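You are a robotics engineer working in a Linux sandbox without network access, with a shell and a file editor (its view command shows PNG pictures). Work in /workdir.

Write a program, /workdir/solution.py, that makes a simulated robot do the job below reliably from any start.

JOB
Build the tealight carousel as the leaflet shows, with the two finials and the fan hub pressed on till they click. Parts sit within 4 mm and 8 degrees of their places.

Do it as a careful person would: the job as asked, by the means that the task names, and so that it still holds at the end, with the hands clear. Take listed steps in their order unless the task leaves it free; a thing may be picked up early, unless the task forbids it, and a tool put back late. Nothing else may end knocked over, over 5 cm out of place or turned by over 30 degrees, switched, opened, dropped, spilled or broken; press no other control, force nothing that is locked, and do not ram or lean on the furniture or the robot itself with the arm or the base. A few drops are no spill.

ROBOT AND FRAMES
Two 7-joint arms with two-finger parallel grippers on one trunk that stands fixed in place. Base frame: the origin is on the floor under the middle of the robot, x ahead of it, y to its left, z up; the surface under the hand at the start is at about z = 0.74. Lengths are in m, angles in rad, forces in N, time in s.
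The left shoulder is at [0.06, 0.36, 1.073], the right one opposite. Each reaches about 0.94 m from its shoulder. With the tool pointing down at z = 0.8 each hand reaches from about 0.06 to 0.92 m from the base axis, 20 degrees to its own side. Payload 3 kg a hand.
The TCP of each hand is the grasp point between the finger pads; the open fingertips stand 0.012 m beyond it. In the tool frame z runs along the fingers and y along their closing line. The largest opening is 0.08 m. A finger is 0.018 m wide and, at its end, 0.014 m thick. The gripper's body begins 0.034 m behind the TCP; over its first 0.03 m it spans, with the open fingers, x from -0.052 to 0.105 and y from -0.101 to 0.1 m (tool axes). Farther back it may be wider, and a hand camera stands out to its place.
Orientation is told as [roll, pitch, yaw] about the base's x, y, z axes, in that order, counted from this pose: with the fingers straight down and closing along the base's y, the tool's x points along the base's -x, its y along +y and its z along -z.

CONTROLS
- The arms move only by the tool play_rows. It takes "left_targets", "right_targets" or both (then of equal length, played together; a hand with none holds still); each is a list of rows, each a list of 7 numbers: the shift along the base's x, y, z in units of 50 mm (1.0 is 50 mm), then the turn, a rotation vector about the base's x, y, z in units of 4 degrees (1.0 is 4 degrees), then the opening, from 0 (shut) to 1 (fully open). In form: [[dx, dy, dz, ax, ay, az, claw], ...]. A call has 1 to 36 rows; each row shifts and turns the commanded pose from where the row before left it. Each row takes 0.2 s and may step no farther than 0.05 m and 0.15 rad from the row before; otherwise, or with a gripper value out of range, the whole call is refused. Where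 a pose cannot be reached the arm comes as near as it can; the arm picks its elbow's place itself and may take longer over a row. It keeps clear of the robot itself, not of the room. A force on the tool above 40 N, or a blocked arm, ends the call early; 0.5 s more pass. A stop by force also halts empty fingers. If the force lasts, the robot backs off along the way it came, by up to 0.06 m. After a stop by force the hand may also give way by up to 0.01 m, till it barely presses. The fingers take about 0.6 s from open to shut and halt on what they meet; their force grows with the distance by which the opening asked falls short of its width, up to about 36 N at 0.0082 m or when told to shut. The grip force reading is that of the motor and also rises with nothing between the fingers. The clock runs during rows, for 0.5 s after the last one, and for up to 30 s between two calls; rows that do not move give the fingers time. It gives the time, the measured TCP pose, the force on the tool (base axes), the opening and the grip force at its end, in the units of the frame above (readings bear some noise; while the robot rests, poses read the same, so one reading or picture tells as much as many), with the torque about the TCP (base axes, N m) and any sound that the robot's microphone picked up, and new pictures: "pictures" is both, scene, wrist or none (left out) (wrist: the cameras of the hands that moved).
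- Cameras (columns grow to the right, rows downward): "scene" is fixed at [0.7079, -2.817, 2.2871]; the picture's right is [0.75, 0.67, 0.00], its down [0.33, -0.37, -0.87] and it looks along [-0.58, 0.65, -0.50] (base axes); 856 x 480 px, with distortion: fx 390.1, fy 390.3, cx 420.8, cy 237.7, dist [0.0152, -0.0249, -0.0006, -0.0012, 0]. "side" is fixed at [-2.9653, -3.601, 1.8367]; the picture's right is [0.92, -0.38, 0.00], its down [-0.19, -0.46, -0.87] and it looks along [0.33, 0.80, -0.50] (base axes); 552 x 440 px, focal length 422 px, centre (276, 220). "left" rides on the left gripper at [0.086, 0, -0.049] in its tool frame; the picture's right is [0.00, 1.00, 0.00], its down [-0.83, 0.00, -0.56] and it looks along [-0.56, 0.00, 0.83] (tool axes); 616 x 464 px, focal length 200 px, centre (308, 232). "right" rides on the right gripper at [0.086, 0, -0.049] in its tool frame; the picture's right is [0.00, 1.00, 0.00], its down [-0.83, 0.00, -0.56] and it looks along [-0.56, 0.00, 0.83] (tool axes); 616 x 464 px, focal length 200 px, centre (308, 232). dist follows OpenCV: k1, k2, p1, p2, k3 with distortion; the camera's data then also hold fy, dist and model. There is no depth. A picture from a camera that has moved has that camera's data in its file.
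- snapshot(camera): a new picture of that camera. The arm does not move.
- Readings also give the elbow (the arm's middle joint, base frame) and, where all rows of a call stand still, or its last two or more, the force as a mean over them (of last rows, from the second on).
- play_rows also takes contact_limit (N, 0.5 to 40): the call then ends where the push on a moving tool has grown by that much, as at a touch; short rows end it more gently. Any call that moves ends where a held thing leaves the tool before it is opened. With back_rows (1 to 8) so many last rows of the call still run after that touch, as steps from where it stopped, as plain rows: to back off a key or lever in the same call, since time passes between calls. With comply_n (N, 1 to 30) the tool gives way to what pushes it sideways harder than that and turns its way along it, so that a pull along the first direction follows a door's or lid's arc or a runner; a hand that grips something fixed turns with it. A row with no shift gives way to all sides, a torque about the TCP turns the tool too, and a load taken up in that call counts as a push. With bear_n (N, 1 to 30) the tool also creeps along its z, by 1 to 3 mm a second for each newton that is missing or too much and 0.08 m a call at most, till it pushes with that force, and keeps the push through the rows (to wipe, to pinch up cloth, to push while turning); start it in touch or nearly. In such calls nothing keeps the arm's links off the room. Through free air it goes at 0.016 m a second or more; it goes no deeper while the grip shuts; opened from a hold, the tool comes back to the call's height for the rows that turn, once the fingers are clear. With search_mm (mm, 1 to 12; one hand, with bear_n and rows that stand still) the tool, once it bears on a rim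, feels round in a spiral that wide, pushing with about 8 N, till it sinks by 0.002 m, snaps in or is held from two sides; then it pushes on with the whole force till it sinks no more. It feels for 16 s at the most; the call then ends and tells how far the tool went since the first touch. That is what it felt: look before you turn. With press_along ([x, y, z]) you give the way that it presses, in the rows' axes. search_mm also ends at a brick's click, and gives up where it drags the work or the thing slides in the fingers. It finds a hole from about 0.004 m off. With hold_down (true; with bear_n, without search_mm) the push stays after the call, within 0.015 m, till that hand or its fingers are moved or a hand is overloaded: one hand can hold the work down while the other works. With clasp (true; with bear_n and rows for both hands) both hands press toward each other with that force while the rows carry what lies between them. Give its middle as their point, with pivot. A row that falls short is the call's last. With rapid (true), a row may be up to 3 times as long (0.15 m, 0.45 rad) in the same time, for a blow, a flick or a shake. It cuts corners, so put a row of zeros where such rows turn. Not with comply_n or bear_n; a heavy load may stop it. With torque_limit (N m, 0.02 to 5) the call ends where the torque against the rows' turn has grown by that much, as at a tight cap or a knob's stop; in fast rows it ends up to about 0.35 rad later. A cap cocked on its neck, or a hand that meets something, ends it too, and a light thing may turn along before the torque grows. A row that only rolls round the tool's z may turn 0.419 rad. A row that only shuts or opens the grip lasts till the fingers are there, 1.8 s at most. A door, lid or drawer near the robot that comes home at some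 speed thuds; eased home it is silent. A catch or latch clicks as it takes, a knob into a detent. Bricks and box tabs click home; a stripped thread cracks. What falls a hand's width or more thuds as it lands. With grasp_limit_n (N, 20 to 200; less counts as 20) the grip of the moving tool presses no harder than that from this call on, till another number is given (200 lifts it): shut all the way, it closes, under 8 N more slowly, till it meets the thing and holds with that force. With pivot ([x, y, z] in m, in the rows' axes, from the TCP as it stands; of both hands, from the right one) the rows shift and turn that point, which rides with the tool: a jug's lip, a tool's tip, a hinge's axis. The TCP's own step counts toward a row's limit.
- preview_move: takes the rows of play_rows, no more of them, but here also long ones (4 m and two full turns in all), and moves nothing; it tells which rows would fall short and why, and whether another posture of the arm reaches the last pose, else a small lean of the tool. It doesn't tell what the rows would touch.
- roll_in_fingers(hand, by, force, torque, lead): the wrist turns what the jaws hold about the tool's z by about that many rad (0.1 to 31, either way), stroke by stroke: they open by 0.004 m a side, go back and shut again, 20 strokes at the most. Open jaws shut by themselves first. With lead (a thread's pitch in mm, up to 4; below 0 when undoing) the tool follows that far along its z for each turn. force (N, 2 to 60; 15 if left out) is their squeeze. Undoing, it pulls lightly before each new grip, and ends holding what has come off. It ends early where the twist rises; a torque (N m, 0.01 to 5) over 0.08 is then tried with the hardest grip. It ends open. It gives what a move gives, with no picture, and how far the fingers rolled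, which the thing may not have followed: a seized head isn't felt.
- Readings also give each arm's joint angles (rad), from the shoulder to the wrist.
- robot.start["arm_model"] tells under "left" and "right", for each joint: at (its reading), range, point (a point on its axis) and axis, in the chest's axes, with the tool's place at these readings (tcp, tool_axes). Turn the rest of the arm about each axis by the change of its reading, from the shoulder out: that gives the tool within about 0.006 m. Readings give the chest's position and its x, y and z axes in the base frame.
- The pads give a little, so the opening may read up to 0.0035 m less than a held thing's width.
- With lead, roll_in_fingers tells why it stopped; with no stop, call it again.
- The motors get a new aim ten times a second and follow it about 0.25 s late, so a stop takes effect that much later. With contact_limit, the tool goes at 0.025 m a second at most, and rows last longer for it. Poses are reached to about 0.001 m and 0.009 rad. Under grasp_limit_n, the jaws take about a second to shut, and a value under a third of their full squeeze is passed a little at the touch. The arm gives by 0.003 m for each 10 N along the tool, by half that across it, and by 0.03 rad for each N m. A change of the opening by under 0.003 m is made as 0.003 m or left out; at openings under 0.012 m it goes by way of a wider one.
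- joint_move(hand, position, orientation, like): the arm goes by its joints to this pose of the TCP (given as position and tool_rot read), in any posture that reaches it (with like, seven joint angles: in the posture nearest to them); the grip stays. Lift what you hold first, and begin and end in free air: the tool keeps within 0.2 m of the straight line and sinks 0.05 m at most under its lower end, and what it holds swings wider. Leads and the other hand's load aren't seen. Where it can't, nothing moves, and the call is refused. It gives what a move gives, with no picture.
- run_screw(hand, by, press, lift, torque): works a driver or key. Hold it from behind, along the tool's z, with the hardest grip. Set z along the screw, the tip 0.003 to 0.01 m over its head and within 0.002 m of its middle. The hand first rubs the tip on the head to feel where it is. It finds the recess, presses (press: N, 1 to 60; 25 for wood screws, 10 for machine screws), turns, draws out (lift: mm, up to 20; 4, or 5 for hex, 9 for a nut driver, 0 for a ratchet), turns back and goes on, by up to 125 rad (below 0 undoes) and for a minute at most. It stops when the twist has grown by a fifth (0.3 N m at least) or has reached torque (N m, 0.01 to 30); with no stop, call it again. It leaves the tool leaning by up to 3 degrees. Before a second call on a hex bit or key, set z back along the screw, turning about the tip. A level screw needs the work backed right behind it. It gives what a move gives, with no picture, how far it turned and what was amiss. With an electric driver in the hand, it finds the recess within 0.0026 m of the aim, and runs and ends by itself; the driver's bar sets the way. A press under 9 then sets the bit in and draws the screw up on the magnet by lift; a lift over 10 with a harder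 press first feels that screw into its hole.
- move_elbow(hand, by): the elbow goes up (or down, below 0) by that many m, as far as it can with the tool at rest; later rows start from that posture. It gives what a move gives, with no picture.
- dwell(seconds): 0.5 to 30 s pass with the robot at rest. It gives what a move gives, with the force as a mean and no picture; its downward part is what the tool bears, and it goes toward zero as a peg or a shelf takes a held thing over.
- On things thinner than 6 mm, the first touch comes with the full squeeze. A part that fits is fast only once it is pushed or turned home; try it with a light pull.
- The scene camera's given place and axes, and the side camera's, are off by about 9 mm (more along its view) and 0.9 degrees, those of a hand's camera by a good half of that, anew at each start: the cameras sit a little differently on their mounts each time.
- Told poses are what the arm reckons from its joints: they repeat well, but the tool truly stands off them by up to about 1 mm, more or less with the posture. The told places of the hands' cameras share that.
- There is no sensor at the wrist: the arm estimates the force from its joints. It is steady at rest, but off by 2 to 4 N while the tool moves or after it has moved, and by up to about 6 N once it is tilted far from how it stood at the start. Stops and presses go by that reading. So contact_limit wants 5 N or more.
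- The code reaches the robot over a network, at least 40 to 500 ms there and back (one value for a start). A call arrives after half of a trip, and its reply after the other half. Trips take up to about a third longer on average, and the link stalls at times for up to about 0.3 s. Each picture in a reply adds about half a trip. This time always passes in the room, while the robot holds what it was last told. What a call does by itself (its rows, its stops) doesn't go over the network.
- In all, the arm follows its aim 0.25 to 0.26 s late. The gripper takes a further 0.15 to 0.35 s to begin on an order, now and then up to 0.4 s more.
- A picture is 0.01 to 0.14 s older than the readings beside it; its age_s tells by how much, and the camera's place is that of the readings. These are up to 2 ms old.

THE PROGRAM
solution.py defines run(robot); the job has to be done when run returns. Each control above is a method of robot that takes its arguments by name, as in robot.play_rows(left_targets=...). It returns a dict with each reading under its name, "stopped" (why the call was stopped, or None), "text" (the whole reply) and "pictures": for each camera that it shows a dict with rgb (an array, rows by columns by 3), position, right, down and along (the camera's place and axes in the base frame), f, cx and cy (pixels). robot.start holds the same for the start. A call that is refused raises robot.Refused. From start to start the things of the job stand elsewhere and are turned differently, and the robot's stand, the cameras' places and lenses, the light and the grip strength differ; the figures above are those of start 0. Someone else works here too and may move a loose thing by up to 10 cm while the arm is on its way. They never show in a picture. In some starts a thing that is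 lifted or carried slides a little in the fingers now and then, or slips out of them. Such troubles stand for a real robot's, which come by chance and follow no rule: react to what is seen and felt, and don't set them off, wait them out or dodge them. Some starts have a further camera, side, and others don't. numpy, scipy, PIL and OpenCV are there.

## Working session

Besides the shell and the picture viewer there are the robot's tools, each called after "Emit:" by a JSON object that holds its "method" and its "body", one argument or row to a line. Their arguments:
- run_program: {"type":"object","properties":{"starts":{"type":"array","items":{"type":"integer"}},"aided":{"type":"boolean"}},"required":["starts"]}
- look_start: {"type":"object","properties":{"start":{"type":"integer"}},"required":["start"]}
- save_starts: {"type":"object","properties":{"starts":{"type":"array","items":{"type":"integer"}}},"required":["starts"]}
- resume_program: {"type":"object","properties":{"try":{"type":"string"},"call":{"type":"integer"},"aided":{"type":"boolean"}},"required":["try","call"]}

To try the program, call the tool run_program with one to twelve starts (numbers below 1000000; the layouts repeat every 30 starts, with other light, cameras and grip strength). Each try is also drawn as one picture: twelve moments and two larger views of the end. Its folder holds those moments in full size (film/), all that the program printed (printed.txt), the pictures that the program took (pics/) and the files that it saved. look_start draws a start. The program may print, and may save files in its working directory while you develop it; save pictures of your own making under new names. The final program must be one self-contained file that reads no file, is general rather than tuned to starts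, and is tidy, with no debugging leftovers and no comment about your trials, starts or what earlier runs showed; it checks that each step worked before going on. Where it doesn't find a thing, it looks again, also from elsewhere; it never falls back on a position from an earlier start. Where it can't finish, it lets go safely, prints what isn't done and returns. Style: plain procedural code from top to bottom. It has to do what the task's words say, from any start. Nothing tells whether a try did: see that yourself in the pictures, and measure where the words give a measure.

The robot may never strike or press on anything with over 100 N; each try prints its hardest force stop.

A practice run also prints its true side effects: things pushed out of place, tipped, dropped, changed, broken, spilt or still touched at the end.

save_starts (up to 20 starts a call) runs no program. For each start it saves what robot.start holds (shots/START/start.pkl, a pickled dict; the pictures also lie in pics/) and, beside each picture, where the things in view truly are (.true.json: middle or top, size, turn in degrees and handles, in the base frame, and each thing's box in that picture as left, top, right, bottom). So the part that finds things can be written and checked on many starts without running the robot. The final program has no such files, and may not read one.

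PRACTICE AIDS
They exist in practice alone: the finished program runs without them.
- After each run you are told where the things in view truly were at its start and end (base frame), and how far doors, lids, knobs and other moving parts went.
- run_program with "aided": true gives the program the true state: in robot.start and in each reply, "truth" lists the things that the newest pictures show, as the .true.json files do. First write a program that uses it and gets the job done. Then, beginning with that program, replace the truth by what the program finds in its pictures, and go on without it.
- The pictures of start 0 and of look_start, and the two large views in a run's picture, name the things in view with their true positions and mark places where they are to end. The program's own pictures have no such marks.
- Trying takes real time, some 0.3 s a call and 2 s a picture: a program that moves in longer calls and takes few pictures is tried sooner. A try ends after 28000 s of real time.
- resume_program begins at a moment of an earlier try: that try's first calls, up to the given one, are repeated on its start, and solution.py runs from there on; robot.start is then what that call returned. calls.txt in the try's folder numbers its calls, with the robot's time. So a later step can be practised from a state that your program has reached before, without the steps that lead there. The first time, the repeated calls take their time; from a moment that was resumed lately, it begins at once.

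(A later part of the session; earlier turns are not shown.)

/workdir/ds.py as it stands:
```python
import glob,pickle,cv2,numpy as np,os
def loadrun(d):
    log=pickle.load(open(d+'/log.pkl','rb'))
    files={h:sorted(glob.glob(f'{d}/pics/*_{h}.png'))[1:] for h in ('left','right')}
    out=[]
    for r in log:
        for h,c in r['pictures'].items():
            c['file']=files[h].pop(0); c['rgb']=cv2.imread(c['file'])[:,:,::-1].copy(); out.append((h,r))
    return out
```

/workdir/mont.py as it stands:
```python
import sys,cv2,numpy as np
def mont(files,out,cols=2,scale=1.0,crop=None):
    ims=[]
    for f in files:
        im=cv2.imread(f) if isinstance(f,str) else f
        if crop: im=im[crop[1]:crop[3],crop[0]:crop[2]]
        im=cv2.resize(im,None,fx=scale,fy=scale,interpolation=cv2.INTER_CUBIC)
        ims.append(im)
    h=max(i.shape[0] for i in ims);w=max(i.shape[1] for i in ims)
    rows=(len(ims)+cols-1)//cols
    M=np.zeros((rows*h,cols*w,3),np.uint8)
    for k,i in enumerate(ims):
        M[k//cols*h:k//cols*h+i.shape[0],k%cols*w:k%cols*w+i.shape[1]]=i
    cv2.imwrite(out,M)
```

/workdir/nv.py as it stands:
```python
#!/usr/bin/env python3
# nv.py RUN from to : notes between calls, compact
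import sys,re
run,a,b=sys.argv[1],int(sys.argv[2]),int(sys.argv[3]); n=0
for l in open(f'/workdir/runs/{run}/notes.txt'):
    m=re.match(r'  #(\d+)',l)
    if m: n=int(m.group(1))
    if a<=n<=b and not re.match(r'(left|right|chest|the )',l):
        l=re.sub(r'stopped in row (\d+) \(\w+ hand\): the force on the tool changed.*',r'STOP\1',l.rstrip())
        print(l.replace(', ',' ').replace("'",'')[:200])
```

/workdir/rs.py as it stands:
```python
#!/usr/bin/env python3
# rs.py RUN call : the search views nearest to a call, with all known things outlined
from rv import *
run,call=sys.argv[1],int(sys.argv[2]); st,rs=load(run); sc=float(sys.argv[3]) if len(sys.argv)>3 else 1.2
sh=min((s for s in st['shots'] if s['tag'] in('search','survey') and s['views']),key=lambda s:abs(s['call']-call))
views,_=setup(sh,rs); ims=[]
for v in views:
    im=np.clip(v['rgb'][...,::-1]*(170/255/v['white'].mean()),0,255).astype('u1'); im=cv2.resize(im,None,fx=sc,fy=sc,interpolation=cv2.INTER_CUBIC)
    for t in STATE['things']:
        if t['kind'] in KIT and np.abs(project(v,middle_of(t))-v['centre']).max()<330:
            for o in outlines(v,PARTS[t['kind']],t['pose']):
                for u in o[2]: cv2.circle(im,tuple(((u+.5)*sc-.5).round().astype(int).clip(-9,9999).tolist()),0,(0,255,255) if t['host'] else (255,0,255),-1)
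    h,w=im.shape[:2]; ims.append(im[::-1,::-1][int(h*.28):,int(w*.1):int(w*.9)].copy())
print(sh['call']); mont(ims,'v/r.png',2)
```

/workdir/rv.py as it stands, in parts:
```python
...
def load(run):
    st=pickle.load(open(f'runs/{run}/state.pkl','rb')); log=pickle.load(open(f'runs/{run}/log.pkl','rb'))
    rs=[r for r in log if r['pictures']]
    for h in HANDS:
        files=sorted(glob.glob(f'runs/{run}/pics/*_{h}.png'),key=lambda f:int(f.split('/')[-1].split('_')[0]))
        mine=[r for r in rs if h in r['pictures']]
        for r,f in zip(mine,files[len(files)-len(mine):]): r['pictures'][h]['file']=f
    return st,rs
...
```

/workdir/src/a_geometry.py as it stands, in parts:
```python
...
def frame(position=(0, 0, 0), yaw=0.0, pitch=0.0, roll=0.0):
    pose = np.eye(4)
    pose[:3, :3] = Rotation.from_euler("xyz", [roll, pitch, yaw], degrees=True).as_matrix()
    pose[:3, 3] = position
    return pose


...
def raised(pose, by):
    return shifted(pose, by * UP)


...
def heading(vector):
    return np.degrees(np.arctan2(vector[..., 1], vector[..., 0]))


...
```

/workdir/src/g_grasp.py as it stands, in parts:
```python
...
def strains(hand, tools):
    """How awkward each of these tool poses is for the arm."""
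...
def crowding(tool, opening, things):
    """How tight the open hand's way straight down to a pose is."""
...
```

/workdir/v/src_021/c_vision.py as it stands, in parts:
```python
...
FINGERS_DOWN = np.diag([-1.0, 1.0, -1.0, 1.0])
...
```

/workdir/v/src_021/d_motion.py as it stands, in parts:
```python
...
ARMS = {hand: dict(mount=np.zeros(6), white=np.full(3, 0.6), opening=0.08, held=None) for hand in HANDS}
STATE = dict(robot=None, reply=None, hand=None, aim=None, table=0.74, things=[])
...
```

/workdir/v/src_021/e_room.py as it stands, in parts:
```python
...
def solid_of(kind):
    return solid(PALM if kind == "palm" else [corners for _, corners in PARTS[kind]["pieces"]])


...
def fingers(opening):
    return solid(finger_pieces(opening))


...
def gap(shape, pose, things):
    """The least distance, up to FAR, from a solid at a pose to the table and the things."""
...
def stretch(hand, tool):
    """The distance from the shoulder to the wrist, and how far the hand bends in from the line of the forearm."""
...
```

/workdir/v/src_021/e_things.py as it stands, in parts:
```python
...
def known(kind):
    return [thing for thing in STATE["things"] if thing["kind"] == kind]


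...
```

View /workdir/v/r.png

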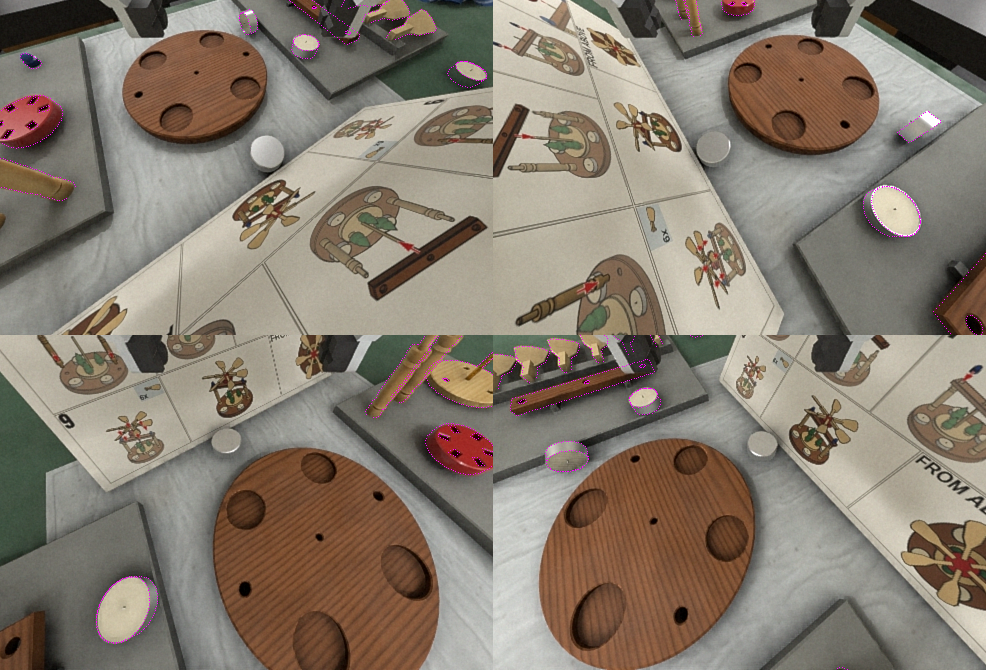

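```bash
cd /workdir && python3 rs.py 025_start120 208 1.0; cat dev.py | head -30; cat > t30.py <<'E'
from rv import *
import time
st,rs=load('025_start120')
arms,state=pickle.loads(st['checks'][208]); ARMS.update(arms); STATE.update(state)
t=[x for x in known('tealight') if not x['host']][0]
print(t['pose'][:3,3], known('leaflet')[0]['pose'][:3,3], heading(known('leaflet')[0]['pose'][:,0]))
for lean in (0,15,22,30,38,46,55):
  row=''
  for yaw in range(-150,91,15):
    tool=frame(t['pose'][:3,3]+[0,0,.012],yaw,-lean)@FINGERS_DOWN@frame([0,0,-.0065])
    s=strains('left',tool[None])[0]; c=crowding(tool,.05,STATE['things'])
    row+='%4d:%.2f%s%s '%(yaw,stretch('left',tool)[0],'S' if s==np.inf else ' ','C' if c==np.inf else ' ')
  print(lean,row)
E
python3 t30.py
```

```text
208
import glob,sys,time,pickle
exec(''.join(open(f).read() for f in sorted(glob.glob('/workdir/src/[a-y]_*.py'))))
from ds import loadrun
from mont import mont
np.set_printoptions(precision=2,suppress=True,linewidth=170)
def draw(view,items,scale=3,pad=25,span=2,gain=None):
    "items: [(part,pose)] ; crop around them, rot180"
    P=np.vstack([o[2] for part,pose in items for o in outlines(view,part,pose)])
    x0,y0=np.clip(P.min(0)-pad,0,[600,450]).astype(int);x1,y1=np.clip(P.max(0)+pad,[x0+8,y0+8],[616,464]).astype(int)
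    im=np.clip(view['rgb'][y0:y1,x0:x1,::-1]*(gain or 170/255/view['white'].mean()),0,255).astype('u1')
    if scale>20: scale=scale/max(im.shape[:2])
    im=cv2.resize(im,None,fx=scale,fy=scale,interpolation=cv2.INTER_CUBIC)
    for part,pose in items:
        for o in outlines(view,part,pose):
            for u in o[2]:
                q=((u-[x0,y0]+.5)*scale-.5); cv2.circle(im,(int(q[0]*8),int(q[1]*8)),6,(0,255,255) if sample(view['free'],u[None])[0]>.99 else (255,0,255),-1,cv2.LINE_AA,3)
    return im[::-1,::-1].copy()
def whiteof(views,base):
    pts=apply(base,np.array([0.12*toward(a)-0.02*UP for a in range(0,360,5)]))
    c=np.vstack([sample(v['rgb'],project(v,pts))[sample(v['free'],project(v,pts))>.99] for v in views])
    c=c[np.ptp(np.log(c+5),axis=1)<0.25]
    return np.median(c[c.sum(1)>=np.median(c.sum(1))],0)
_mv=make_view
def make_view(r,p,h,m,w):
    w=np.array(w,float); return _mv(r,p,h,m,w/255 if w.max()>2 else w)
def dataset(s):
    L=loadrun(f'runs/007_start{s}'); cal=pickle.load(open(f'runs/007_start{s}/cal.pkl','rb'))
    return {h:[make_view(r,r['pictures'][h],h,cal[h][0],cal[h][1]) for hh,r in L if hh==h] for h in HANDS},cal['right'][2]
def rect(view,o,u,v,ur,vr,res=1.0,grid=50):
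    a=np.arange(ur[0],ur[1],res)*MM;b=np.arange(vr[1],vr[0],-res)*MM
[0.91 0.22 0.74] [ 0.83 -0.04  0.74] -0.5172241140646288
0 -150:0.78SC -135:0.78SC -120:0.78SC -105:0.78SC  -90:0.78SC  -75:0.78SC  -60:0.78SC  -45:0.78SC  -30:0.78SC  -15:0.78SC    0:0.78SC   15:0.78SC   30:0.78SC   45:0.78SC   60:0.78SC   75:0.78SC   90:0.78SC 
15 -150:0.82SC -135:0.81SC -120:0.80SC -105:0.79S   -90:0.77S   -75:0.76S   -60:0.75S   -45:0.74SC  -30:0.74SC  -15:0.73SC    0:0.73SC   15:0.74SC   30:0.74SC   45:0.75SC   60:0.77SC   75:0.78SC   90:0.79SC 
22 -150:0.85SC -135:0.83SC -120:0.81SC -105:0.79S   -90:0.77S   -75:0.76S   -60:0.74S   -45:0.73SC  -30:0.72SC  -15:0.72SC    0:0.72SC   15:0.72SC   30:0.73SC   45:0.74SC   60:0.76SC   75:0.78SC   90:0.80SC 
30 -150:0.87SC -135:0.85SC -120:0.83SC -105:0.80SC  -90:0.77SC  -75:0.75SC  -60:0.73SC  -45:0.71SC  -30:0.71SC  -15:0.70SC    0:0.70SC   15:0.71SC   30:0.72SC   45:0.73SC   60:0.76SC   75:0.78SC   90:0.81SC 
38 -150:0.90SC -135:0.87SC -120:0.84SC -105:0.81SC  -90:0.78SC  -75:0.75SC  -60:0.72SC  -45:0.70SC  -30:0.70SC  -15:0.69SC    0:0.69SC   15:0.70SC   30:0.71SC   45:0.73SC   60:0.75SC   75:0.78SC   90:0.82SC 
46 -150:0.92SC -135:0.89SC -120:0.86SC -105:0.82SC  -90:0.78SC  -75:0.74SC  -60:0.72SC  -45:0.70SC  -30:0.69SC  -15:0.69SC    0:0.69SC   15:0.69SC   30:0.70SC   45:0.72SC   60:0.75SC   75:0.79SC   90:0.83SC 
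55 -150:0.95SC -135:0.91SC -120:0.87SC -105:0.83SC  -90:0.78SC  -75:0.75SC  -60:0.71SC  -45:0.69SC  -30:0.69SC  -15:0.69SC    0:0.69SC   15:0.69SC   30:0.70SC   45:0.72SC   60:0.76SC   75:0.80SC   90:0.84SC 
```

View /workdir/v/r.png

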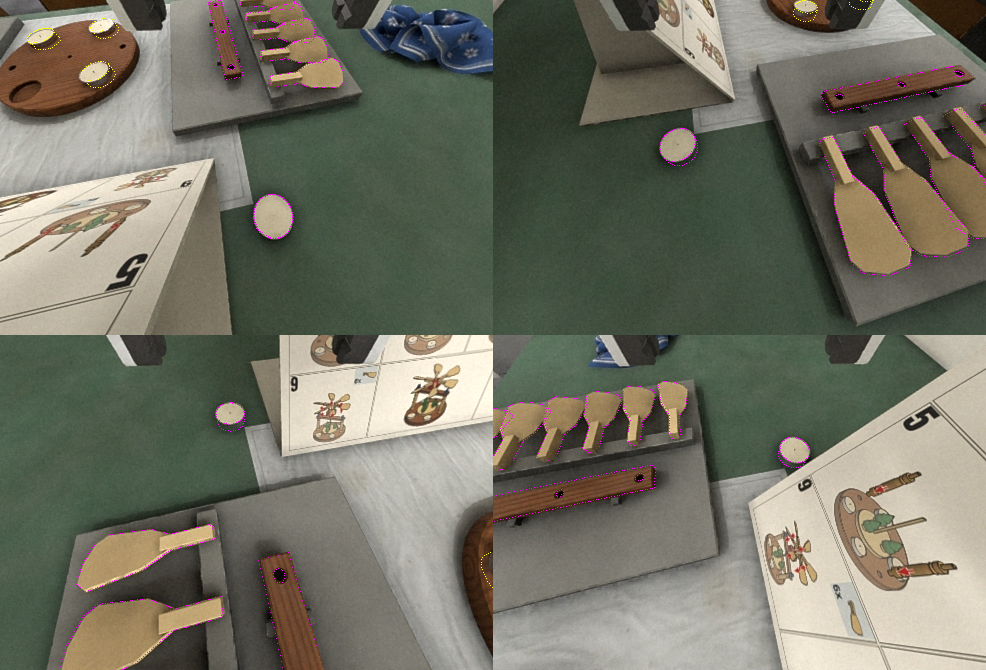

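```bash
cd /workdir && cat > t30.py <<'E'
from rv import *
import time
st,rs=load('025_start120')
arms,state=pickle.loads(st['checks'][208]); ARMS.update(arms); STATE.update(state)
t=[x for x in known('tealight') if not x['host']][0]
print(t['pose'][:3,3]*1000, known('leaflet')[0]['pose'][:3,3]*1000, STATE['table'])
for lean in (30,38,46,55):
  for yaw in (-60,-45,-30):
    tool=frame(t['pose'][:3,3]+[0,0,.012],yaw,-lean)@FINGERS_DOWN@frame([0,0,-.0095])
    s=strains('left',tool[None])[0]
    print(lean,yaw,'%.3f %.1f'%stretch('left',tool),'%.1f'%s,[(n,[round(1000*min(gap(sh,raised(tool,l),th) for l in (0,.025,.05,.09)),1) for sh in (fingers(.05),solid_of('palm'))]) for n,th in (('table',[]),('leaf',known('leaflet')),('rack',known('rack')),('vane',known('vane')),('tea',[t]))])
E
python3 t30.py
```

```text
[909.52 217.72 742.6 ] [830.88 -43.89 740.86] 0.740858617993435
30 -60 0.728 50.8 inf [('table', [np.float64(6.2), np.float64(-2.4)]), ('leaf', [np.float64(6.2), np.float64(-2.4)]), ('rack', [np.float64(6.2), np.float64(-2.4)]), ('vane', [np.float64(6.2), np.float64(-2.4)]), ('tea', [np.float64(6.2), np.float64(-2.4)])]
30 -45 0.713 35.7 inf [('table', [np.float64(6.2), np.float64(-2.4)]), ('leaf', [np.float64(6.2), np.float64(-2.4)]), ('rack', [np.float64(6.2), np.float64(-2.4)]), ('vane', [np.float64(6.2), np.float64(-2.4)]), ('tea', [np.float64(6.1), np.float64(-2.4)])]
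30 -30 0.704 25.7 inf [('table', [np.float64(6.2), np.float64(-2.4)]), ('leaf', [np.float64(6.2), np.float64(-5.2)]), ('rack', [np.float64(6.2), np.float64(-2.4)]), ('vane', [np.float64(6.2), np.float64(-2.4)]), ('tea', [np.float64(6.1), np.float64(-2.4)])]
38 -60 0.720 46.9 inf [('table', [np.float64(5.4), np.float64(-18.0)]), ('leaf', [np.float64(5.4), np.float64(-18.0)]), ('rack', [np.float64(5.4), np.float64(-18.0)]), ('vane', [np.float64(5.4), np.float64(-18.0)]), ('tea', [np.float64(5.4), np.float64(-18.0)])]
38 -45 0.703 25.1 inf [('table', [np.float64(5.4), np.float64(-18.0)]), ('leaf', [np.float64(5.4), np.float64(-18.0)]), ('rack', [np.float64(5.4), np.float64(-18.0)]), ('vane', [np.float64(5.4), np.float64(-18.0)]), ('tea', [np.float64(5.4), np.float64(-18.0)])]
38 -30 0.693 13.7 inf [('table', [np.float64(5.4), np.float64(-18.0)]), ('leaf', [np.float64(5.4), np.float64(-18.0)]), ('rack', [np.float64(5.4), np.float64(-18.0)]), ('vane', [np.float64(5.4), np.float64(-18.0)]), ('tea', [np.float64(5.4), np.float64(-18.0)])]
46 -60 0.715 38.1 inf [('table', [np.float64(4.7), np.float64(-33.0)]), ('leaf', [np.float64(4.7), np.float64(-33.0)]), ('rack', [np.float64(4.7), np.float64(-33.0)]), ('vane', [np.float64(4.7), np.float64(-33.0)]), ('tea', [np.float64(4.7), np.float64(-33.0)])]
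46 -45 0.696 17.5 inf [('table', [np.float64(4.7), np.float64(-33.0)]), ('leaf', [np.float64(4.7), np.float64(-33.0)]), ('rack', [np.float64(4.7), np.float64(-33.0)]), ('vane', [np.float64(4.7), np.float64(-33.0)]), ('tea', [np.float64(4.7), np.float64(-33.0)])]
46 -30 0.687 3.8 inf [('table', [np.float64(4.7), np.float64(-33.0)]), ('leaf', [np.float64(4.7), np.float64(-33.0)]), ('rack', [np.float64(4.7), np.float64(-33.0)]), ('vane', [np.float64(4.7), np.float64(-33.0)]), ('tea', [np.float64(4.7), np.float64(-33.0)])]
55 -60 0.712 34.6 inf [('table', [np.float64(4.1), np.float64(-48.7)]), ('leaf', [np.float64(4.1), np.float64(-48.7)]), ('rack', [np.float64(4.1), np.float64(-48.7)]), ('vane', [np.float64(4.1), np.float64(-48.7)]), ('tea', [np.float64(4.1), np.float64(-48.7)])]
55 -45 0.692 12.0 inf [('table', [np.float64(4.1), np.float64(-48.7)]), ('leaf', [np.float64(4.1), np.float64(-48.7)]), ('rack', [np.float64(4.1), np.float64(-48.7)]), ('vane', [np.float64(4.1), np.float64(-48.7)]), ('tea', [np.float64(4.1), np.float64(-48.7)])]
55 -30 0.685 -4.7 inf [('table', [np.float64(4.1), np.float64(-48.7)]), ('leaf', [np.float64(4.1), np.float64(-48.7)]), ('rack', [np.float64(4.1), np.float64(-48.7)]), ('vane', [np.float64(4.1), np.float64(-48.7)]), ('tea', [np.float64(4.1), np.float64(-48.7)])]
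```

```bash
cd /workdir && for s in 121 125 130 131; do echo == $s; grep -v "shown\|  #\|^inspect\|^over\|^inserted\|locate base" runs/025_start$s/notes.txt | awk '/SAY dropped beam/{p=1} p' | cut -c1-190 | sed "s/{'hub.*'beam'/{/; s/'vane.*//" | uniq -c | grep -v "roll -\?[12]" | head -14; done; python3 - <<'E'
from rv import *
ims=[]
for s,c in ((121,462),(125,564),(130,523),(131,472)):
    import subprocess; subprocess.run(['python3','rs.py',f'025_start{s}',str(c),'1.0']); im=cv2.imread('v/r.png'); h,w=im.shape[:2]
    ims.append(np.hstack([im[:h//2,:w//2],im[h//2:,:w//2],im[h//2:,w//2:]]))
cv2.imwrite('v/r.png',np.vstack(ims))
E
```

```text
== 121
      1 SAY dropped beam at call 447 [0.697, 0.226, 0.936] 0.0
      1 SAY setback beam at call 450 
      1   cand beam False [9.2777, 100.1702, 9.8684] 0 score 0.79 good 0.48 low 23.7 True
      1   cand beam False [2.3099, 105.4612, 9.6726] 0 score 0.79 good 0.51 low 23.5 True
      1 searched [0.6964, 0.2258, 0.9315] 4 {: 1, 
      1 CHECKPOINT 462 beam real 581
      2 choose beam roll 0 inf
      1   cand beam False [3.2998, 104.5493, 9.4236] 0 score 0.79 good 0.52 low 23.3 False
      1   cand beam False [2.3232, 105.3779, 9.2145] 0 score 0.78 good 0.50 low 23.1 False
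      1   cand beam False [-10.7588, 116.2098, 6.8726] 0 score 0.76 good 0.66 low 20.7 False
      1   cand beam False [2.4481, 105.2769, 9.2363] 0 score 0.77 good 0.50 low 23.1 False
      1   cand beam False [-10.7165, 116.2564, 6.6862] 0 score 0.76 good 0.67 low 20.5 False
      1   cand beam False [-10.0604, 113.1671, 8.8538] 0 score 0.71 good 0.60 low 22.7 False
      1   cand beam False [-10.7422, 116.3581, 6.5132] 0 score 0.70 good 0.67 low 20.4 False
== 125
      1 SAY dropped beam at call 549 [0.544, 0.211, 0.94] 0.0
      1 SAY setback beam at call 552 
      1   cand beam False [6.3134, 98.372, 9.5696] 0 score 0.68 good 0.54 low 23.8 False
      1   cand beam False [1.2256, 103.2954, 7.5314] 0 score 0.66 good 0.60 low 21.8 False
      1   cand beam False [14.7389, 91.702, 9.554] 0 score 0.68 good 0.52 low 23.8 False
      1   cand beam False [1.185, 103.2938, 7.5205] 0 score 0.62 good 0.59 low 21.8 False
      1   cand beam False [1.2228, 103.364, 7.4615] 0 score 0.65 good 0.59 low 21.7 False
      1   cand beam False [1.3028, 103.4921, 7.1532] 0 score 0.58 good 0.59 low 21.4 False
      1   cand beam False [1.1676, 103.1958, 7.7226] 0 score 0.60 good 0.61 low 22.0 False
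      1   cand beam True [8.7533, 99.4116, 9.6796] 87 score 0.80 good 0.61 low 12.6 False
      1   cand beam True [8.7859, 99.3894, 9.6832] 87 score 0.77 good 0.61 low 12.6 False
      1   cand beam True [14.2818, 92.9235, 11.4818] 85 score 0.80 good 0.55 low 14.2 False
      1   cand beam True [9.0194, 99.7989, 8.6943] 86 score 0.81 good 0.63 low 12.5 False
      1   cand beam True [13.6244, 92.0469, 15.6615] 150 score 0.79 good 0.69 low 18.5 True
== 130
      1 SAY dropped beam at call 508 [0.464, 0.171, 0.936] 0.0
      1 SAY setback beam at call 511 
      1   cand beam False [36.2981, 116.7866, -3.3948] 0 score 0.65 good 0.50 low 9.9 True
      1 searched [0.4631, 0.1705, 0.9317] 4 {: 1, 
      1 CHECKPOINT 523 beam real 634
      2 choose beam roll 0 inf
      1   cand beam False [35.4906, 116.0115, 0.0422] 0 score 0.65 good 0.51 low 13.4 True
      1 searched [0.4653, 0.226, 0.7555] 4 {: 1, 
      1 CHECKPOINT 536 beam real 651
      2 choose beam roll 0 inf
      1   cand beam False [35.1758, 115.9509, -0.519] 0 score 0.66 good 0.58 low 12.8 True
      1 searched [0.4645, 0.2252, 0.7589] 4 {: 1, 
      1 CHECKPOINT 549 beam real 670
      2 choose beam roll 0 inf
== 131
      1 SAY dropped beam at call 457 [0.69, 0.144, 0.937] 0.0
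      1 SAY setback beam at call 460 
      1   cand beam False [51.4675, 124.081, -1.2244] 0 score 0.66 good 0.48 low 13.3 True
      1   cand beam False [118.3129, 54.3608, -6.7527] 0 score 0.71 good 0.33 low 7.8 True
      1   cand beam False [56.3288, 104.7114, 1.2832] 0 score 0.65 good 0.24 low 15.8 True
      1   cand beam False [51.7479, 123.8351, -1.7599] 0 score 0.64 good 0.50 low 12.8 True
      1   cand beam False [50.5227, 111.1034, 6.8928] 0 score 0.63 good 0.29 low 21.4 True
      1   cand beam False [66.6697, 94.5327, 3.1333] 0 score 0.64 good 0.25 low 17.7 True
      1   cand beam False [47.111, 128.8128, -0.9706] 0 score 0.62 good 0.45 low 13.6 True
      1   cand beam True [85.3584, -90.6543, 159.8721] 14 score 0.79 good 0.28 low 171.8 False
      1   cand beam True [101.2075, -112.4827, 157.2276] 6 score 0.79 good 0.26 low 170.3 False
      1   cand beam True [80.904, -79.3067, 157.3456] 48 score 0.78 good 0.20 low 164.8 False
      1   cand beam True [96.9108, -101.8938, 170.3135] 18 score 0.79 good 0.45 low 179.7 False
      1   cand beam True [120.3362, 54.6533, -5.1718] 130 score 0.88 good 0.38 low -10.4 False
462
564
523
472
```

View /workdir/v/r.png

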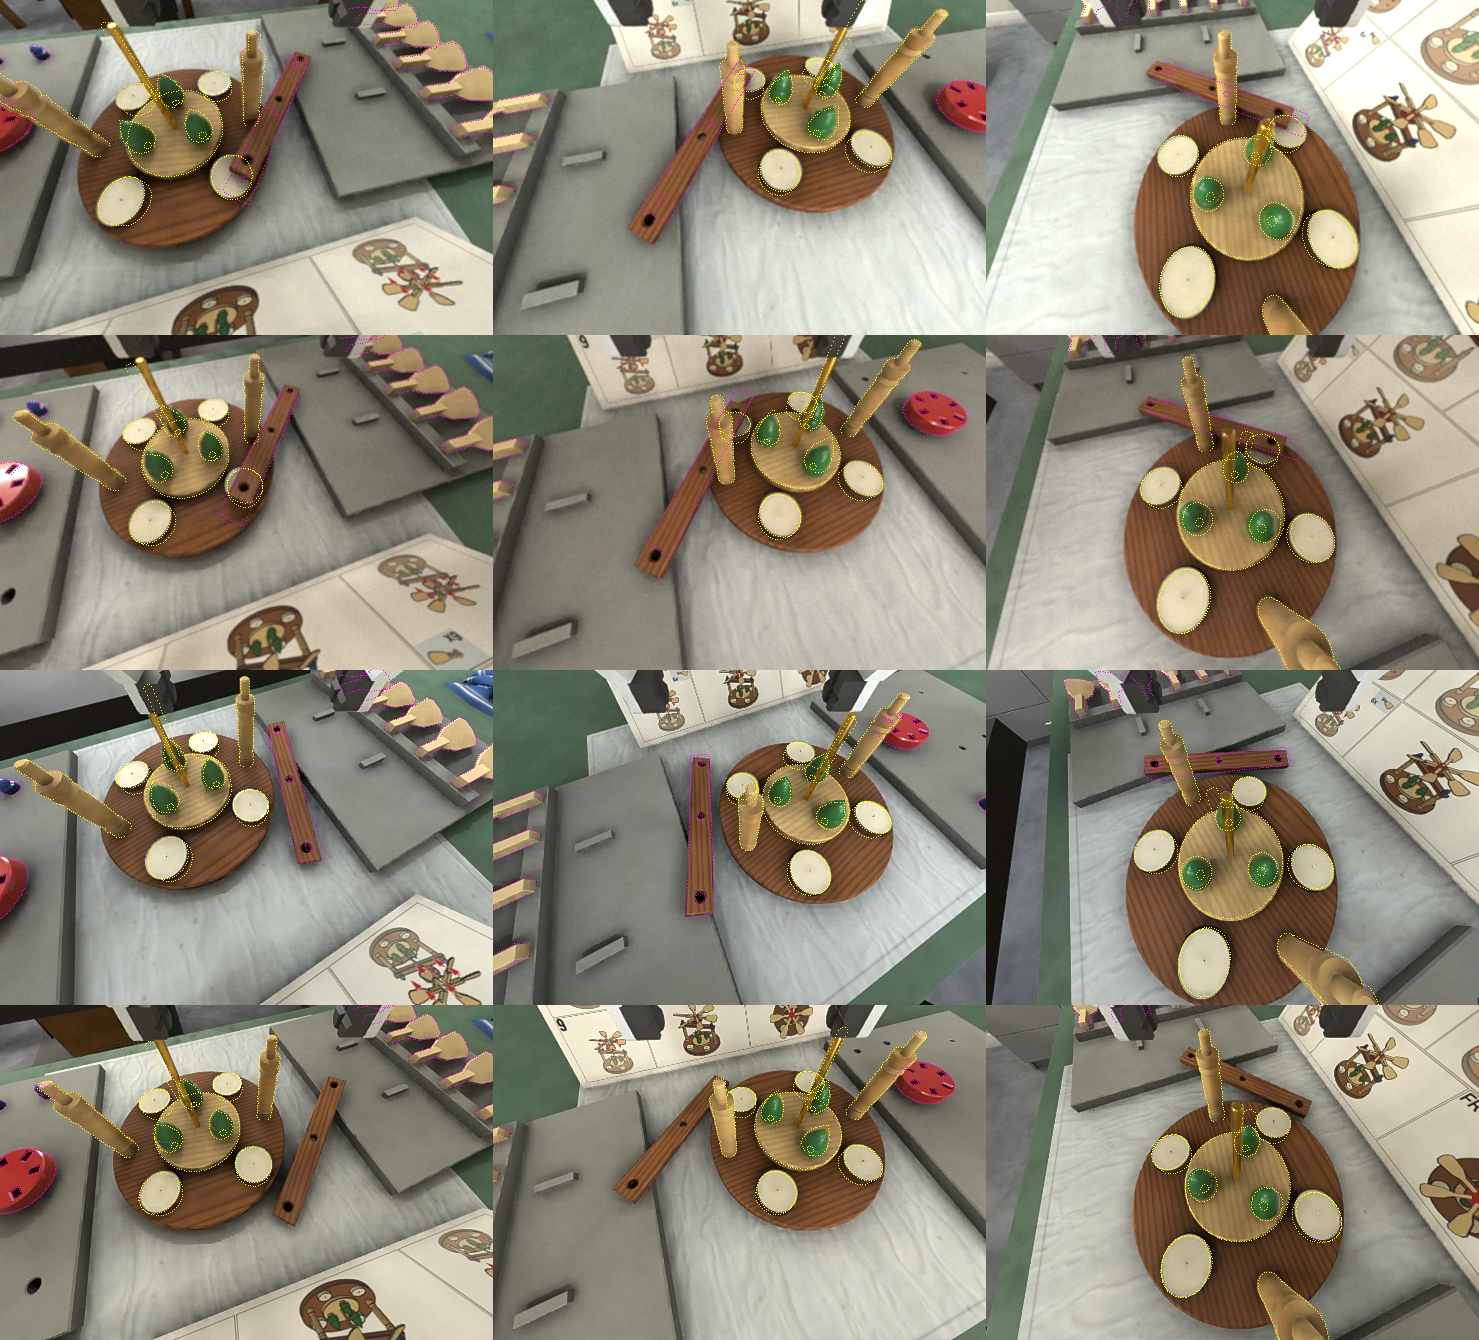

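```bash
cd /workdir && for s in "122 turntable" "124 hub"; do set -- $s; echo == $1; grep -v "shown\|  #\|locate base" runs/025_start$1/notes.txt | awk "/SAY dropped $2/{p=1} p" | cut -c1-190 | sed "s/{'hub.*//" | uniq -c | grep -v "roll -\?[12]" | head -32; done; python3 - <<'E'
from rv import *
ims=[]
for s,c in ((122,263),(124,607),(124,644)):
    import subprocess; subprocess.run(['python3','rs.py',f'025_start{s}',str(c),'1.0']); im=cv2.imread('v/r.png'); h,w=im.shape[:2]
    ims.append(np.hstack([im[:h//2,:w//2],im[h//2:,:w//2],im[h//2:,w//2:]]))
cv2.imwrite('v/r.png',np.vstack(ims))
E
```

```text
== 122
      1 SAY dropped turntable at call 248 [0.523, -0.086, 1.015] 0.0
      1 SAY setback turntable at call 251 
      1    spin 0.24 -11.0
      1    spin 0.26 -10.0
      1    spin 0.24 -10.0
      1    spin 0.24 2.0
      1    spin 0.26 2.0
      1   cand turntable False [146.1061, -44.045, 23.4369] 0 score 0.50 good 0.18 low 20.5 False
      2    spin 0.26 8.0
      1    spin 0.22 15.0
      1    spin 0.26 -52.0
      1    spin 0.26 22.0
      1   cand turntable False [142.7853, -55.3593, 38.1824] 0 score 0.38 good 0.19 low 35.3 False
      1    spin 0.29 27.0
      1    spin 0.2 31.0
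      1    spin 0.27 4.0
      1    spin 0.22 -20.0
      1    spin 0.24 -8.0
      1   cand turntable False [147.8677, -29.6434, 13.4156] 0 score 0.41 good 0.13 low 10.5 True
      1    spin 0.24 -10.0
      1    spin 0.23 -14.0
      1    spin 0.23 -20.0
      1    spin 0.25 -38.0
      1    spin 0.25 13.0
      1   cand turntable False [161.476, -54.8605, 14.0093] 0 score 0.54 good 0.15 low 11.1 True
      1    spin 0.21 1.0
      1    spin 0.21 -3.0
      1    spin 0.21 -50.0
      1    spin 0.22 -6.0
      1    spin 0.22 24.0
      1   cand turntable False [138.3888, -69.3416, 35.4917] 0 score 0.37 good 0.12 low 32.6 False
      1    spin 0.27 -9.0
== 124
      1 SAY dropped hub at call 592 [0.631, 0.001, 0.95] 0.0
      1 SAY setback hub at call 595 
      1    spin 0.2 -2.0
      1    spin 0.22 -19.0
      1    spin 0.2 0.0
      1    spin 0.19 10.0
      1    spin 0.2 0.0
      1   cand hub False [-101.0281, -40.5554, -2.4666] 0 score 0.49 good 0.23 low 9.1 True
      1    spin 0.26 -19.0
      1    spin 0.21 9.0
      1    spin 0.35 -12.0
      1    spin 0.2 0.0
      1    spin 0.38 -10.0
      1   cand hub False [-99.1585, -39.137, -15.8532] 0 score 0.49 good 0.22 low -4.3 False
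      1    spin 0.22 -1.0
      1    spin 0.2 2.0
      1    spin 0.18 13.0
      1    spin 0.2 2.0
      1    spin 0.25 0.0
      1   cand hub False [-110.1347, -42.8923, 9.2131] 0 score 0.47 good 0.12 low 20.7 True
      1    spin 0.31 -15.0
      1    spin 0.22 10.0
      1    spin 0.33 -12.0
      1    spin 0.2 -7.0
      1    spin 0.38 -11.0
      1   cand hub False [-99.2079, -39.4076, -16.4088] 0 score 0.48 good 0.22 low -4.9 False
      1    spin 0.34 -10.0
      1    spin 0.2 0.0
      1    spin 0.38 -3.0
      1    spin 0.2 0.0
      1    spin 0.37 0.0
      1   cand hub False [-99.284, -39.2916, -16.8544] 0 score 0.46 good 0.22 low -5.3 False
263
610
644
```

View /workdir/v/r.png

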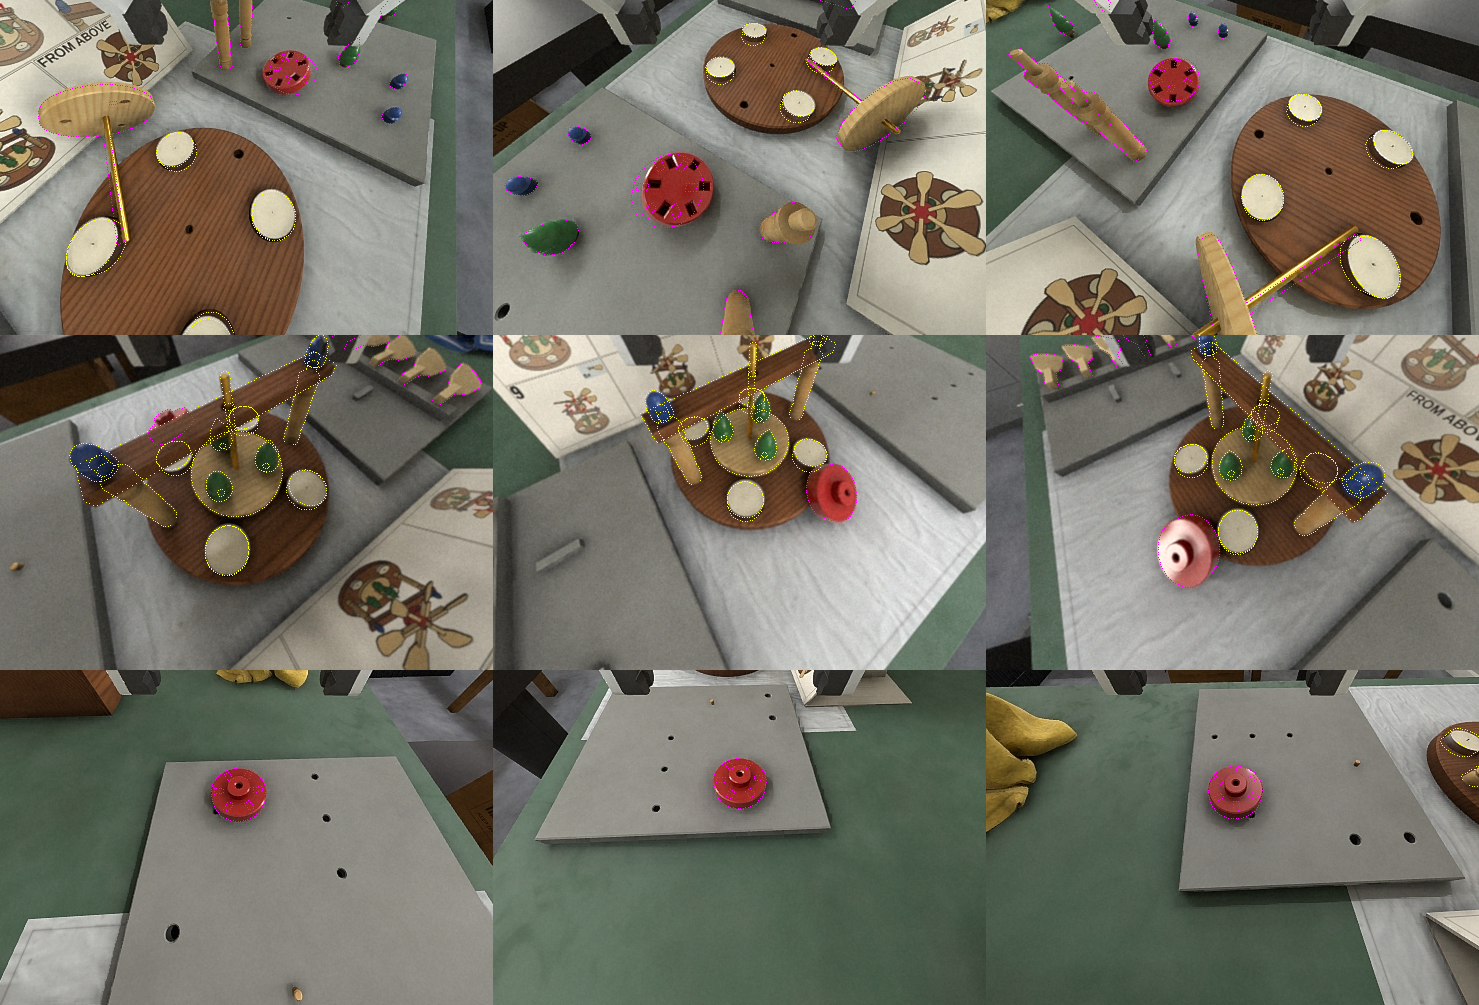

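```bash
cd /workdir && ./nv.py 025_start124 607 690 | grep -v "shown\|spin\|p [lr] 2  t.*PIC" | cut -c1-170 | awk '!/cand/ || /good 0.[5-9]/' | head -70
```

```text
  #609 p l 16  t=1082.1 [0.6197 -0.0194 0.9258] [0.1 0.3 58.2] F [2.8 2.3 0.8] w 0.0801 0.1
  cand hub True [-108.1059 -41.8458 7.4277] 146 score 0.60 good 0.69 low 1.5 True
searched [0.6335 0.0013 0.9388] 4 {hub: 1 finial: 2 tree: 3 turntable: 1 pillar: 2 beam: 1 vane: 6 tealight: 4}
CHECKPOINT 610 hub real 763
choose hub roll 0 inf
choose hub roll 0 6.84 right [0.546 -0.059 0.767 23.553 11.454 -2.819] [0.651 -0.383 0.784 43.553 11.454 -2.819] tilt 146
  #612 p l 29  t=1104.9 [0.3295 0.5504 1.0492] [0.1 0.1 -0.1] F [3.5 0.5 0.9] w 0.0801 0.0
  #613 m l 0 {hand: left by: 0.2} t=1106.9 [0.3293 0.5501 1.0497] [0.0 0.1 -0.1] F [0.5 1.0 -0.2] w 0.0801 0.0  {left hand out of reach approached as far as the arm can: 
  #617 p r 28  t=1114.0 [0.6115 -0.0059 0.911] [-2.8 11.4 23.3] F [-0.2 -1.0 -0.6] w 0.0703 0.0
  #620 p r 10  t=1118.1 [0.5454 -0.0577 0.8362] [-3.0 11.4 23.6] F [0.6 -2.4 -0.7] w 0.0703 0.1
locate hub 2 0.92 [0.4 -0.0 1.1 1.4 0.5 -0.1] [0.5361 -0.0625 0.7793] tilt 146.3
  #623 p r 6  t=1121.6 [0.5456 -0.058 0.7977] [-1.2 11.4 23.9] F [-0.4 0.0 -1.0] w 0.0703 0.2
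  #624 p r 6 {contact_limit: 7} t=1123.5 [0.5457 -0.0585 0.7674] [-1.2 11.4 23.9] F [0.3 -0.3 0.2] w 0.0703 0.1
  #625 p r 2  t=1125.5 [0.5458 -0.0586 0.7675] [-1.2 11.4 23.6] F [0.9 -0.9 0.2] w 0.0581 45.1
  #626 p r 5  t=1127.2 [0.5463 -0.0585 0.7832] [-1.2 11.4 23.6] F [-0.4 -2.6 -1.2] w 0.0581 45.1
  #628 p r 19  t=1132.1 [0.6512 -0.383 0.8142] [-3.1 11.6 43.2] F [-1.1 -1.4 0.5] w 0.0581 44.9
inspect hub 0.86 [0.3 -0.4 0.7 1.3 -1.2 0.3]
  #630 p r 8 {contact_limit: 6} t=1135.8 [0.6512 -0.3826 0.7855] [-2.8 11.3 43.7] F [-1.3 -1.0 2.4] w 0.0581 45.2 STOP8
  #631 p r 2  t=1137.2 [0.651 -0.3834 0.7856] [-2.8 11.3 43.7] F [-1.3 -0.6 1.5] w 0.07 0.1
  #632 p r 6  t=1139.1 [0.651 -0.3841 0.8202] [-2.8 11.3 43.7] F [0.1 1.8 -1.6] w 0.07 0.1
SAY setback hub at call 632 shunt
  #634 p r 27  t=1145.5 [0.651 -0.3648 0.9155] [0.0 -0.1 -92.7] F [-0.4 -1.8 -0.1] w 0.0801 0.0
  #637 p r 16  t=1150.7 [0.6259 -0.387 0.9159] [0.0 0.0 -2.9] F [-0.2 -1.7 0.6] w 0.0801 0.1
  #640 p r 16  t=1156.0 [0.6488 -0.4123 0.9154] [0.0 0.0 87.1] F [-1.1 -0.2 -0.1] w 0.0801 0.0
  #643 p r 16  t=1161.3 [0.6737 -0.3895 0.9154] [0.0 0.1 177.5] F [-0.9 -2.1 -2.1] w 0.0801 0.0
  cand hub False [10.1209 -362.9055 -1.5532] 0 score 0.86 good 0.52 low 10.0 True
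searched [0.6494 -0.3887 0.7885] 4 {hub: 1 finial: 2 tree: 3 turntable: 1 pillar: 2 beam: 1 vane: 6 tealight: 4}
CHECKPOINT 644 hub real 815
choose hub roll 0 0.81 right [0.655 -0.382 0.774 45.0 0.0 0.0] [0.647 -0.02 0.91 75.168 -0.057 0.117] tilt 0
  #648 p r 25  t=1170.3 [0.691 -0.3186 0.8345] [0.0 0.0 45.2] F [0.9 -0.1 0.6] w 0.07 0.1
  #651 p r 8  t=1174.0 [0.6549 -0.3813 0.8142] [0.0 -0.1 45.2] F [-0.1 -0.6 -1.0] w 0.07 0.0
locate hub 2 0.49 [0.0 -0.2 0.3 -0.6 -0.9 -0.8] [0.6554 -0.3821 0.75] tilt 1.1
  #654 p r 5  t=1177.6 [0.6557 -0.3817 0.8046] [-1.1 -0.3 44.1] F [-1.2 -2.0 -0.4] w 0.07 0.2
  #655 p r 7 {contact_limit: 7} t=1179.7 [0.6552 -0.3815 0.7745] [-1.1 -0.2 44.2] F [0.5 -1.1 2.3] w 0.07 0.1
  #656 p r 2  t=1181.7 [0.6552 -0.3815 0.7745] [-1.1 -0.2 44.2] F [0.7 -1.0 2.3] w 0.0577 44.7
  #657 p r 5  t=1183.3 [0.6553 -0.3817 0.7902] [-1.1 -0.3 44.2] F [-0.5 -1.1 -0.4] w 0.0577 45.0
  #659 p r 24  t=1189.2 [0.619 0.0289 0.9533] [0.0 0.0 75.0] F [1.2 -2.3 -0.8] w 0.0577 44.6
  #662 p r 6  t=1192.4 [0.6477 -0.02 0.9485] [0.0 0.0 75.0] F [0.8 -1.3 0.7] w 0.0577 45.5
inspect hub 0.47 [-0.4 -0.6 0.0 -0.7 -0.3 -0.1]
pin 0.9 [0.1068 0.1608 0.0]
  #665 p r 6  t=1197.0 [0.6468 -0.02 0.9244] [-0.6 0.4 75.0] F [0.0 -1.1 1.0] w 0.0577 44.8
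inspect hub 0.46 [0.1 0.1 -0.1 -0.2 0.2 -0.2]
pin 0.89 [0.1316 0.0406 0.0]
  #667 p r 2  t=1200.7 [0.6466 -0.02 0.9201] [-1.0 -0.1 75.0] F [0.0 -2.4 -0.2] w 0.0577 44.7
over [-0.1 0.1 10.6 0.2 -0.2 0.1]
  #668 p r 18 {bear_n: 10 press_along: [0 0 -1]} t=1205.0 [0.6474 -0.0196 0.9084] [-1.1 0.0 75.1] F [-0.6 -1.3 9.5] w 0.0577 45.5
inserted hub [0.6695 0.4906 -1.1016]
  #669 p r 12 {bear_n: 15 press_along: [0 0 -1]} t=1208.1 [0.6477 -0.0192 0.9085] [-1.2 -0.1 75.1] F [-0.9 0.0 15.5] w 0.0577 45.2
  #670 p r 12 {bear_n: 20 press_along: [0 0 -1]} t=1211.2 [0.649 -0.0183 0.9083] [-1.4 -0.2 75.1] F [-0.4 -1.5 21.2] w 0.0577 44.8
  #671 p r 12 {bear_n: 25 press_along: [0 0 -1]} t=1214.2 [0.6494 -0.0178 0.9083] [-1.5 -0.3 75.1] F [-0.6 -1.1 24.5] w 0.0577 45.5
  #672 p r 12 {bear_n: 30 press_along: [0 0 -1]} t=1217.3 [0.6504 -0.0181 0.908] [-1.7 -0.4 75.1] F [-0.5 -2.7 29.1] w 0.0577 44.9
  refused play_rows 34 is not a number from 1 to 30
  #674 p r 23  t=1223.2 [0.4944 -0.3837 0.7961] [0.2 0.8 74.8] F [0.5 -1.4 -0.6] w 0.0577 45.4
  #676 p r 23  t=1228.8 [0.6465 -0.02 0.9539] [-0.4 0.6 75.1] F [0.1 -1.7 -1.0] w 0.0577 45.0
inspect hub 0.49 [-0.3 -0.0 0.2 -0.1 -0.4 0.2]
  #678 p r 8 {contact_limit: 6} t=1233.6 [0.6468 -0.02 0.9232] [-0.4 0.7 75.0] F [0.7 -1.0 0.0] w 0.0577 44.5
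  #679 p r 2  t=1235.1 [0.647 -0.0205 0.9228] [-0.4 0.6 75.0] F [0.6 -0.2 0.4] w 0.07 0.1
  #680 p r 6  t=1236.9 [0.6463 -0.0204 0.9578] [-0.4 0.6 75.0] F [1.2 -0.3 -2.7] w 0.07 0.0
  #682 p r 26  t=1243.1 [0.3292 -0.5499 1.0496] [-0.1 0.1 0.1] F [2.3 -0.6 -1.4] w 0.07 0.1
```

```bash
cd /workdir && grep -l "No click" runs/*/printed.txt | head; cat t28.py; cat t21.py | head -40
```

```text
# all surveyed tealights: where they lie, from the base and in the rack's frame
from dev import *
seen={}
for f in sorted(glob.glob('runs/0[12][0-9]_*/state.pkl')):
    if f[5:8]<'018': continue
    s=int(f.split('start')[1].split('/')[0]); st=pickle.load(open(f,'rb'))
    if not st['checks']: continue
    arms,state=pickle.loads(st['checks'][min(st['checks'])]); seen[s%30]=(s,arms,state)
pickle.dump(seen,open('v/layouts.pkl','wb'))
for k,(s,arms,state) in sorted(seen.items()):
    STATE.update(state); rack=known('rack')[0]['pose']; b=known('base')[0]['pose']
    print(k,s,'leaflet',((known('leaflet')[0]['pose']-b)[:2,3]/MM).round(),' | '.join('%s t%d low%d'%((apply(inv(rack),apply(t['pose'],[0,0,.0075]))[:2]/MM).round().astype(int).tolist(),tilt(t['pose']),(apply(t['pose'],solid_of('tealight')['points'])[:,2].min()-STATE['table'])/MM) for t in known('tealight')))
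print(sorted(set(range(30))-set(seen)))
# false positives: ask for one more of each kind in recorded searches
from rv import *
import dev,sys,time
def note(*a):
    if 'cand' in a[0] and float(a[5].split()[3])>0.42: print('   ',a[1],a[2],a[3].round(),*a[4:])
dev.note=note
for spec in sys.argv[1:]:
    run,top=spec.split(':'); st,rs=load(run)
    for i,sh in enumerate(st['shots']):
        if sh['tag']=='search' and sh['call']<=int(top) and sh['views']:
            views,_=setup(sh,rs); centre=np.mean([v['camera'][:3,3] for v in views],0)
            print(run,sh['call'],centre.round(2),sum(bool(t['host']) for t in STATE['things']),len(STATE['things']),flush=True)
            for kind in KIT:
                keep=list(STATE['things']); old=KIT[kind]; KIT[kind]=(len(known(kind))+1,old[1]); t=time.time()
                seek(views,kind,centre,[0.18,0.18])
                if len(STATE['things'])>len(keep): print('  FOUND',kind,'had',KIT[kind][0]-1,'of',old[0])
                KIT[kind]=old; STATE['things']=keep
```

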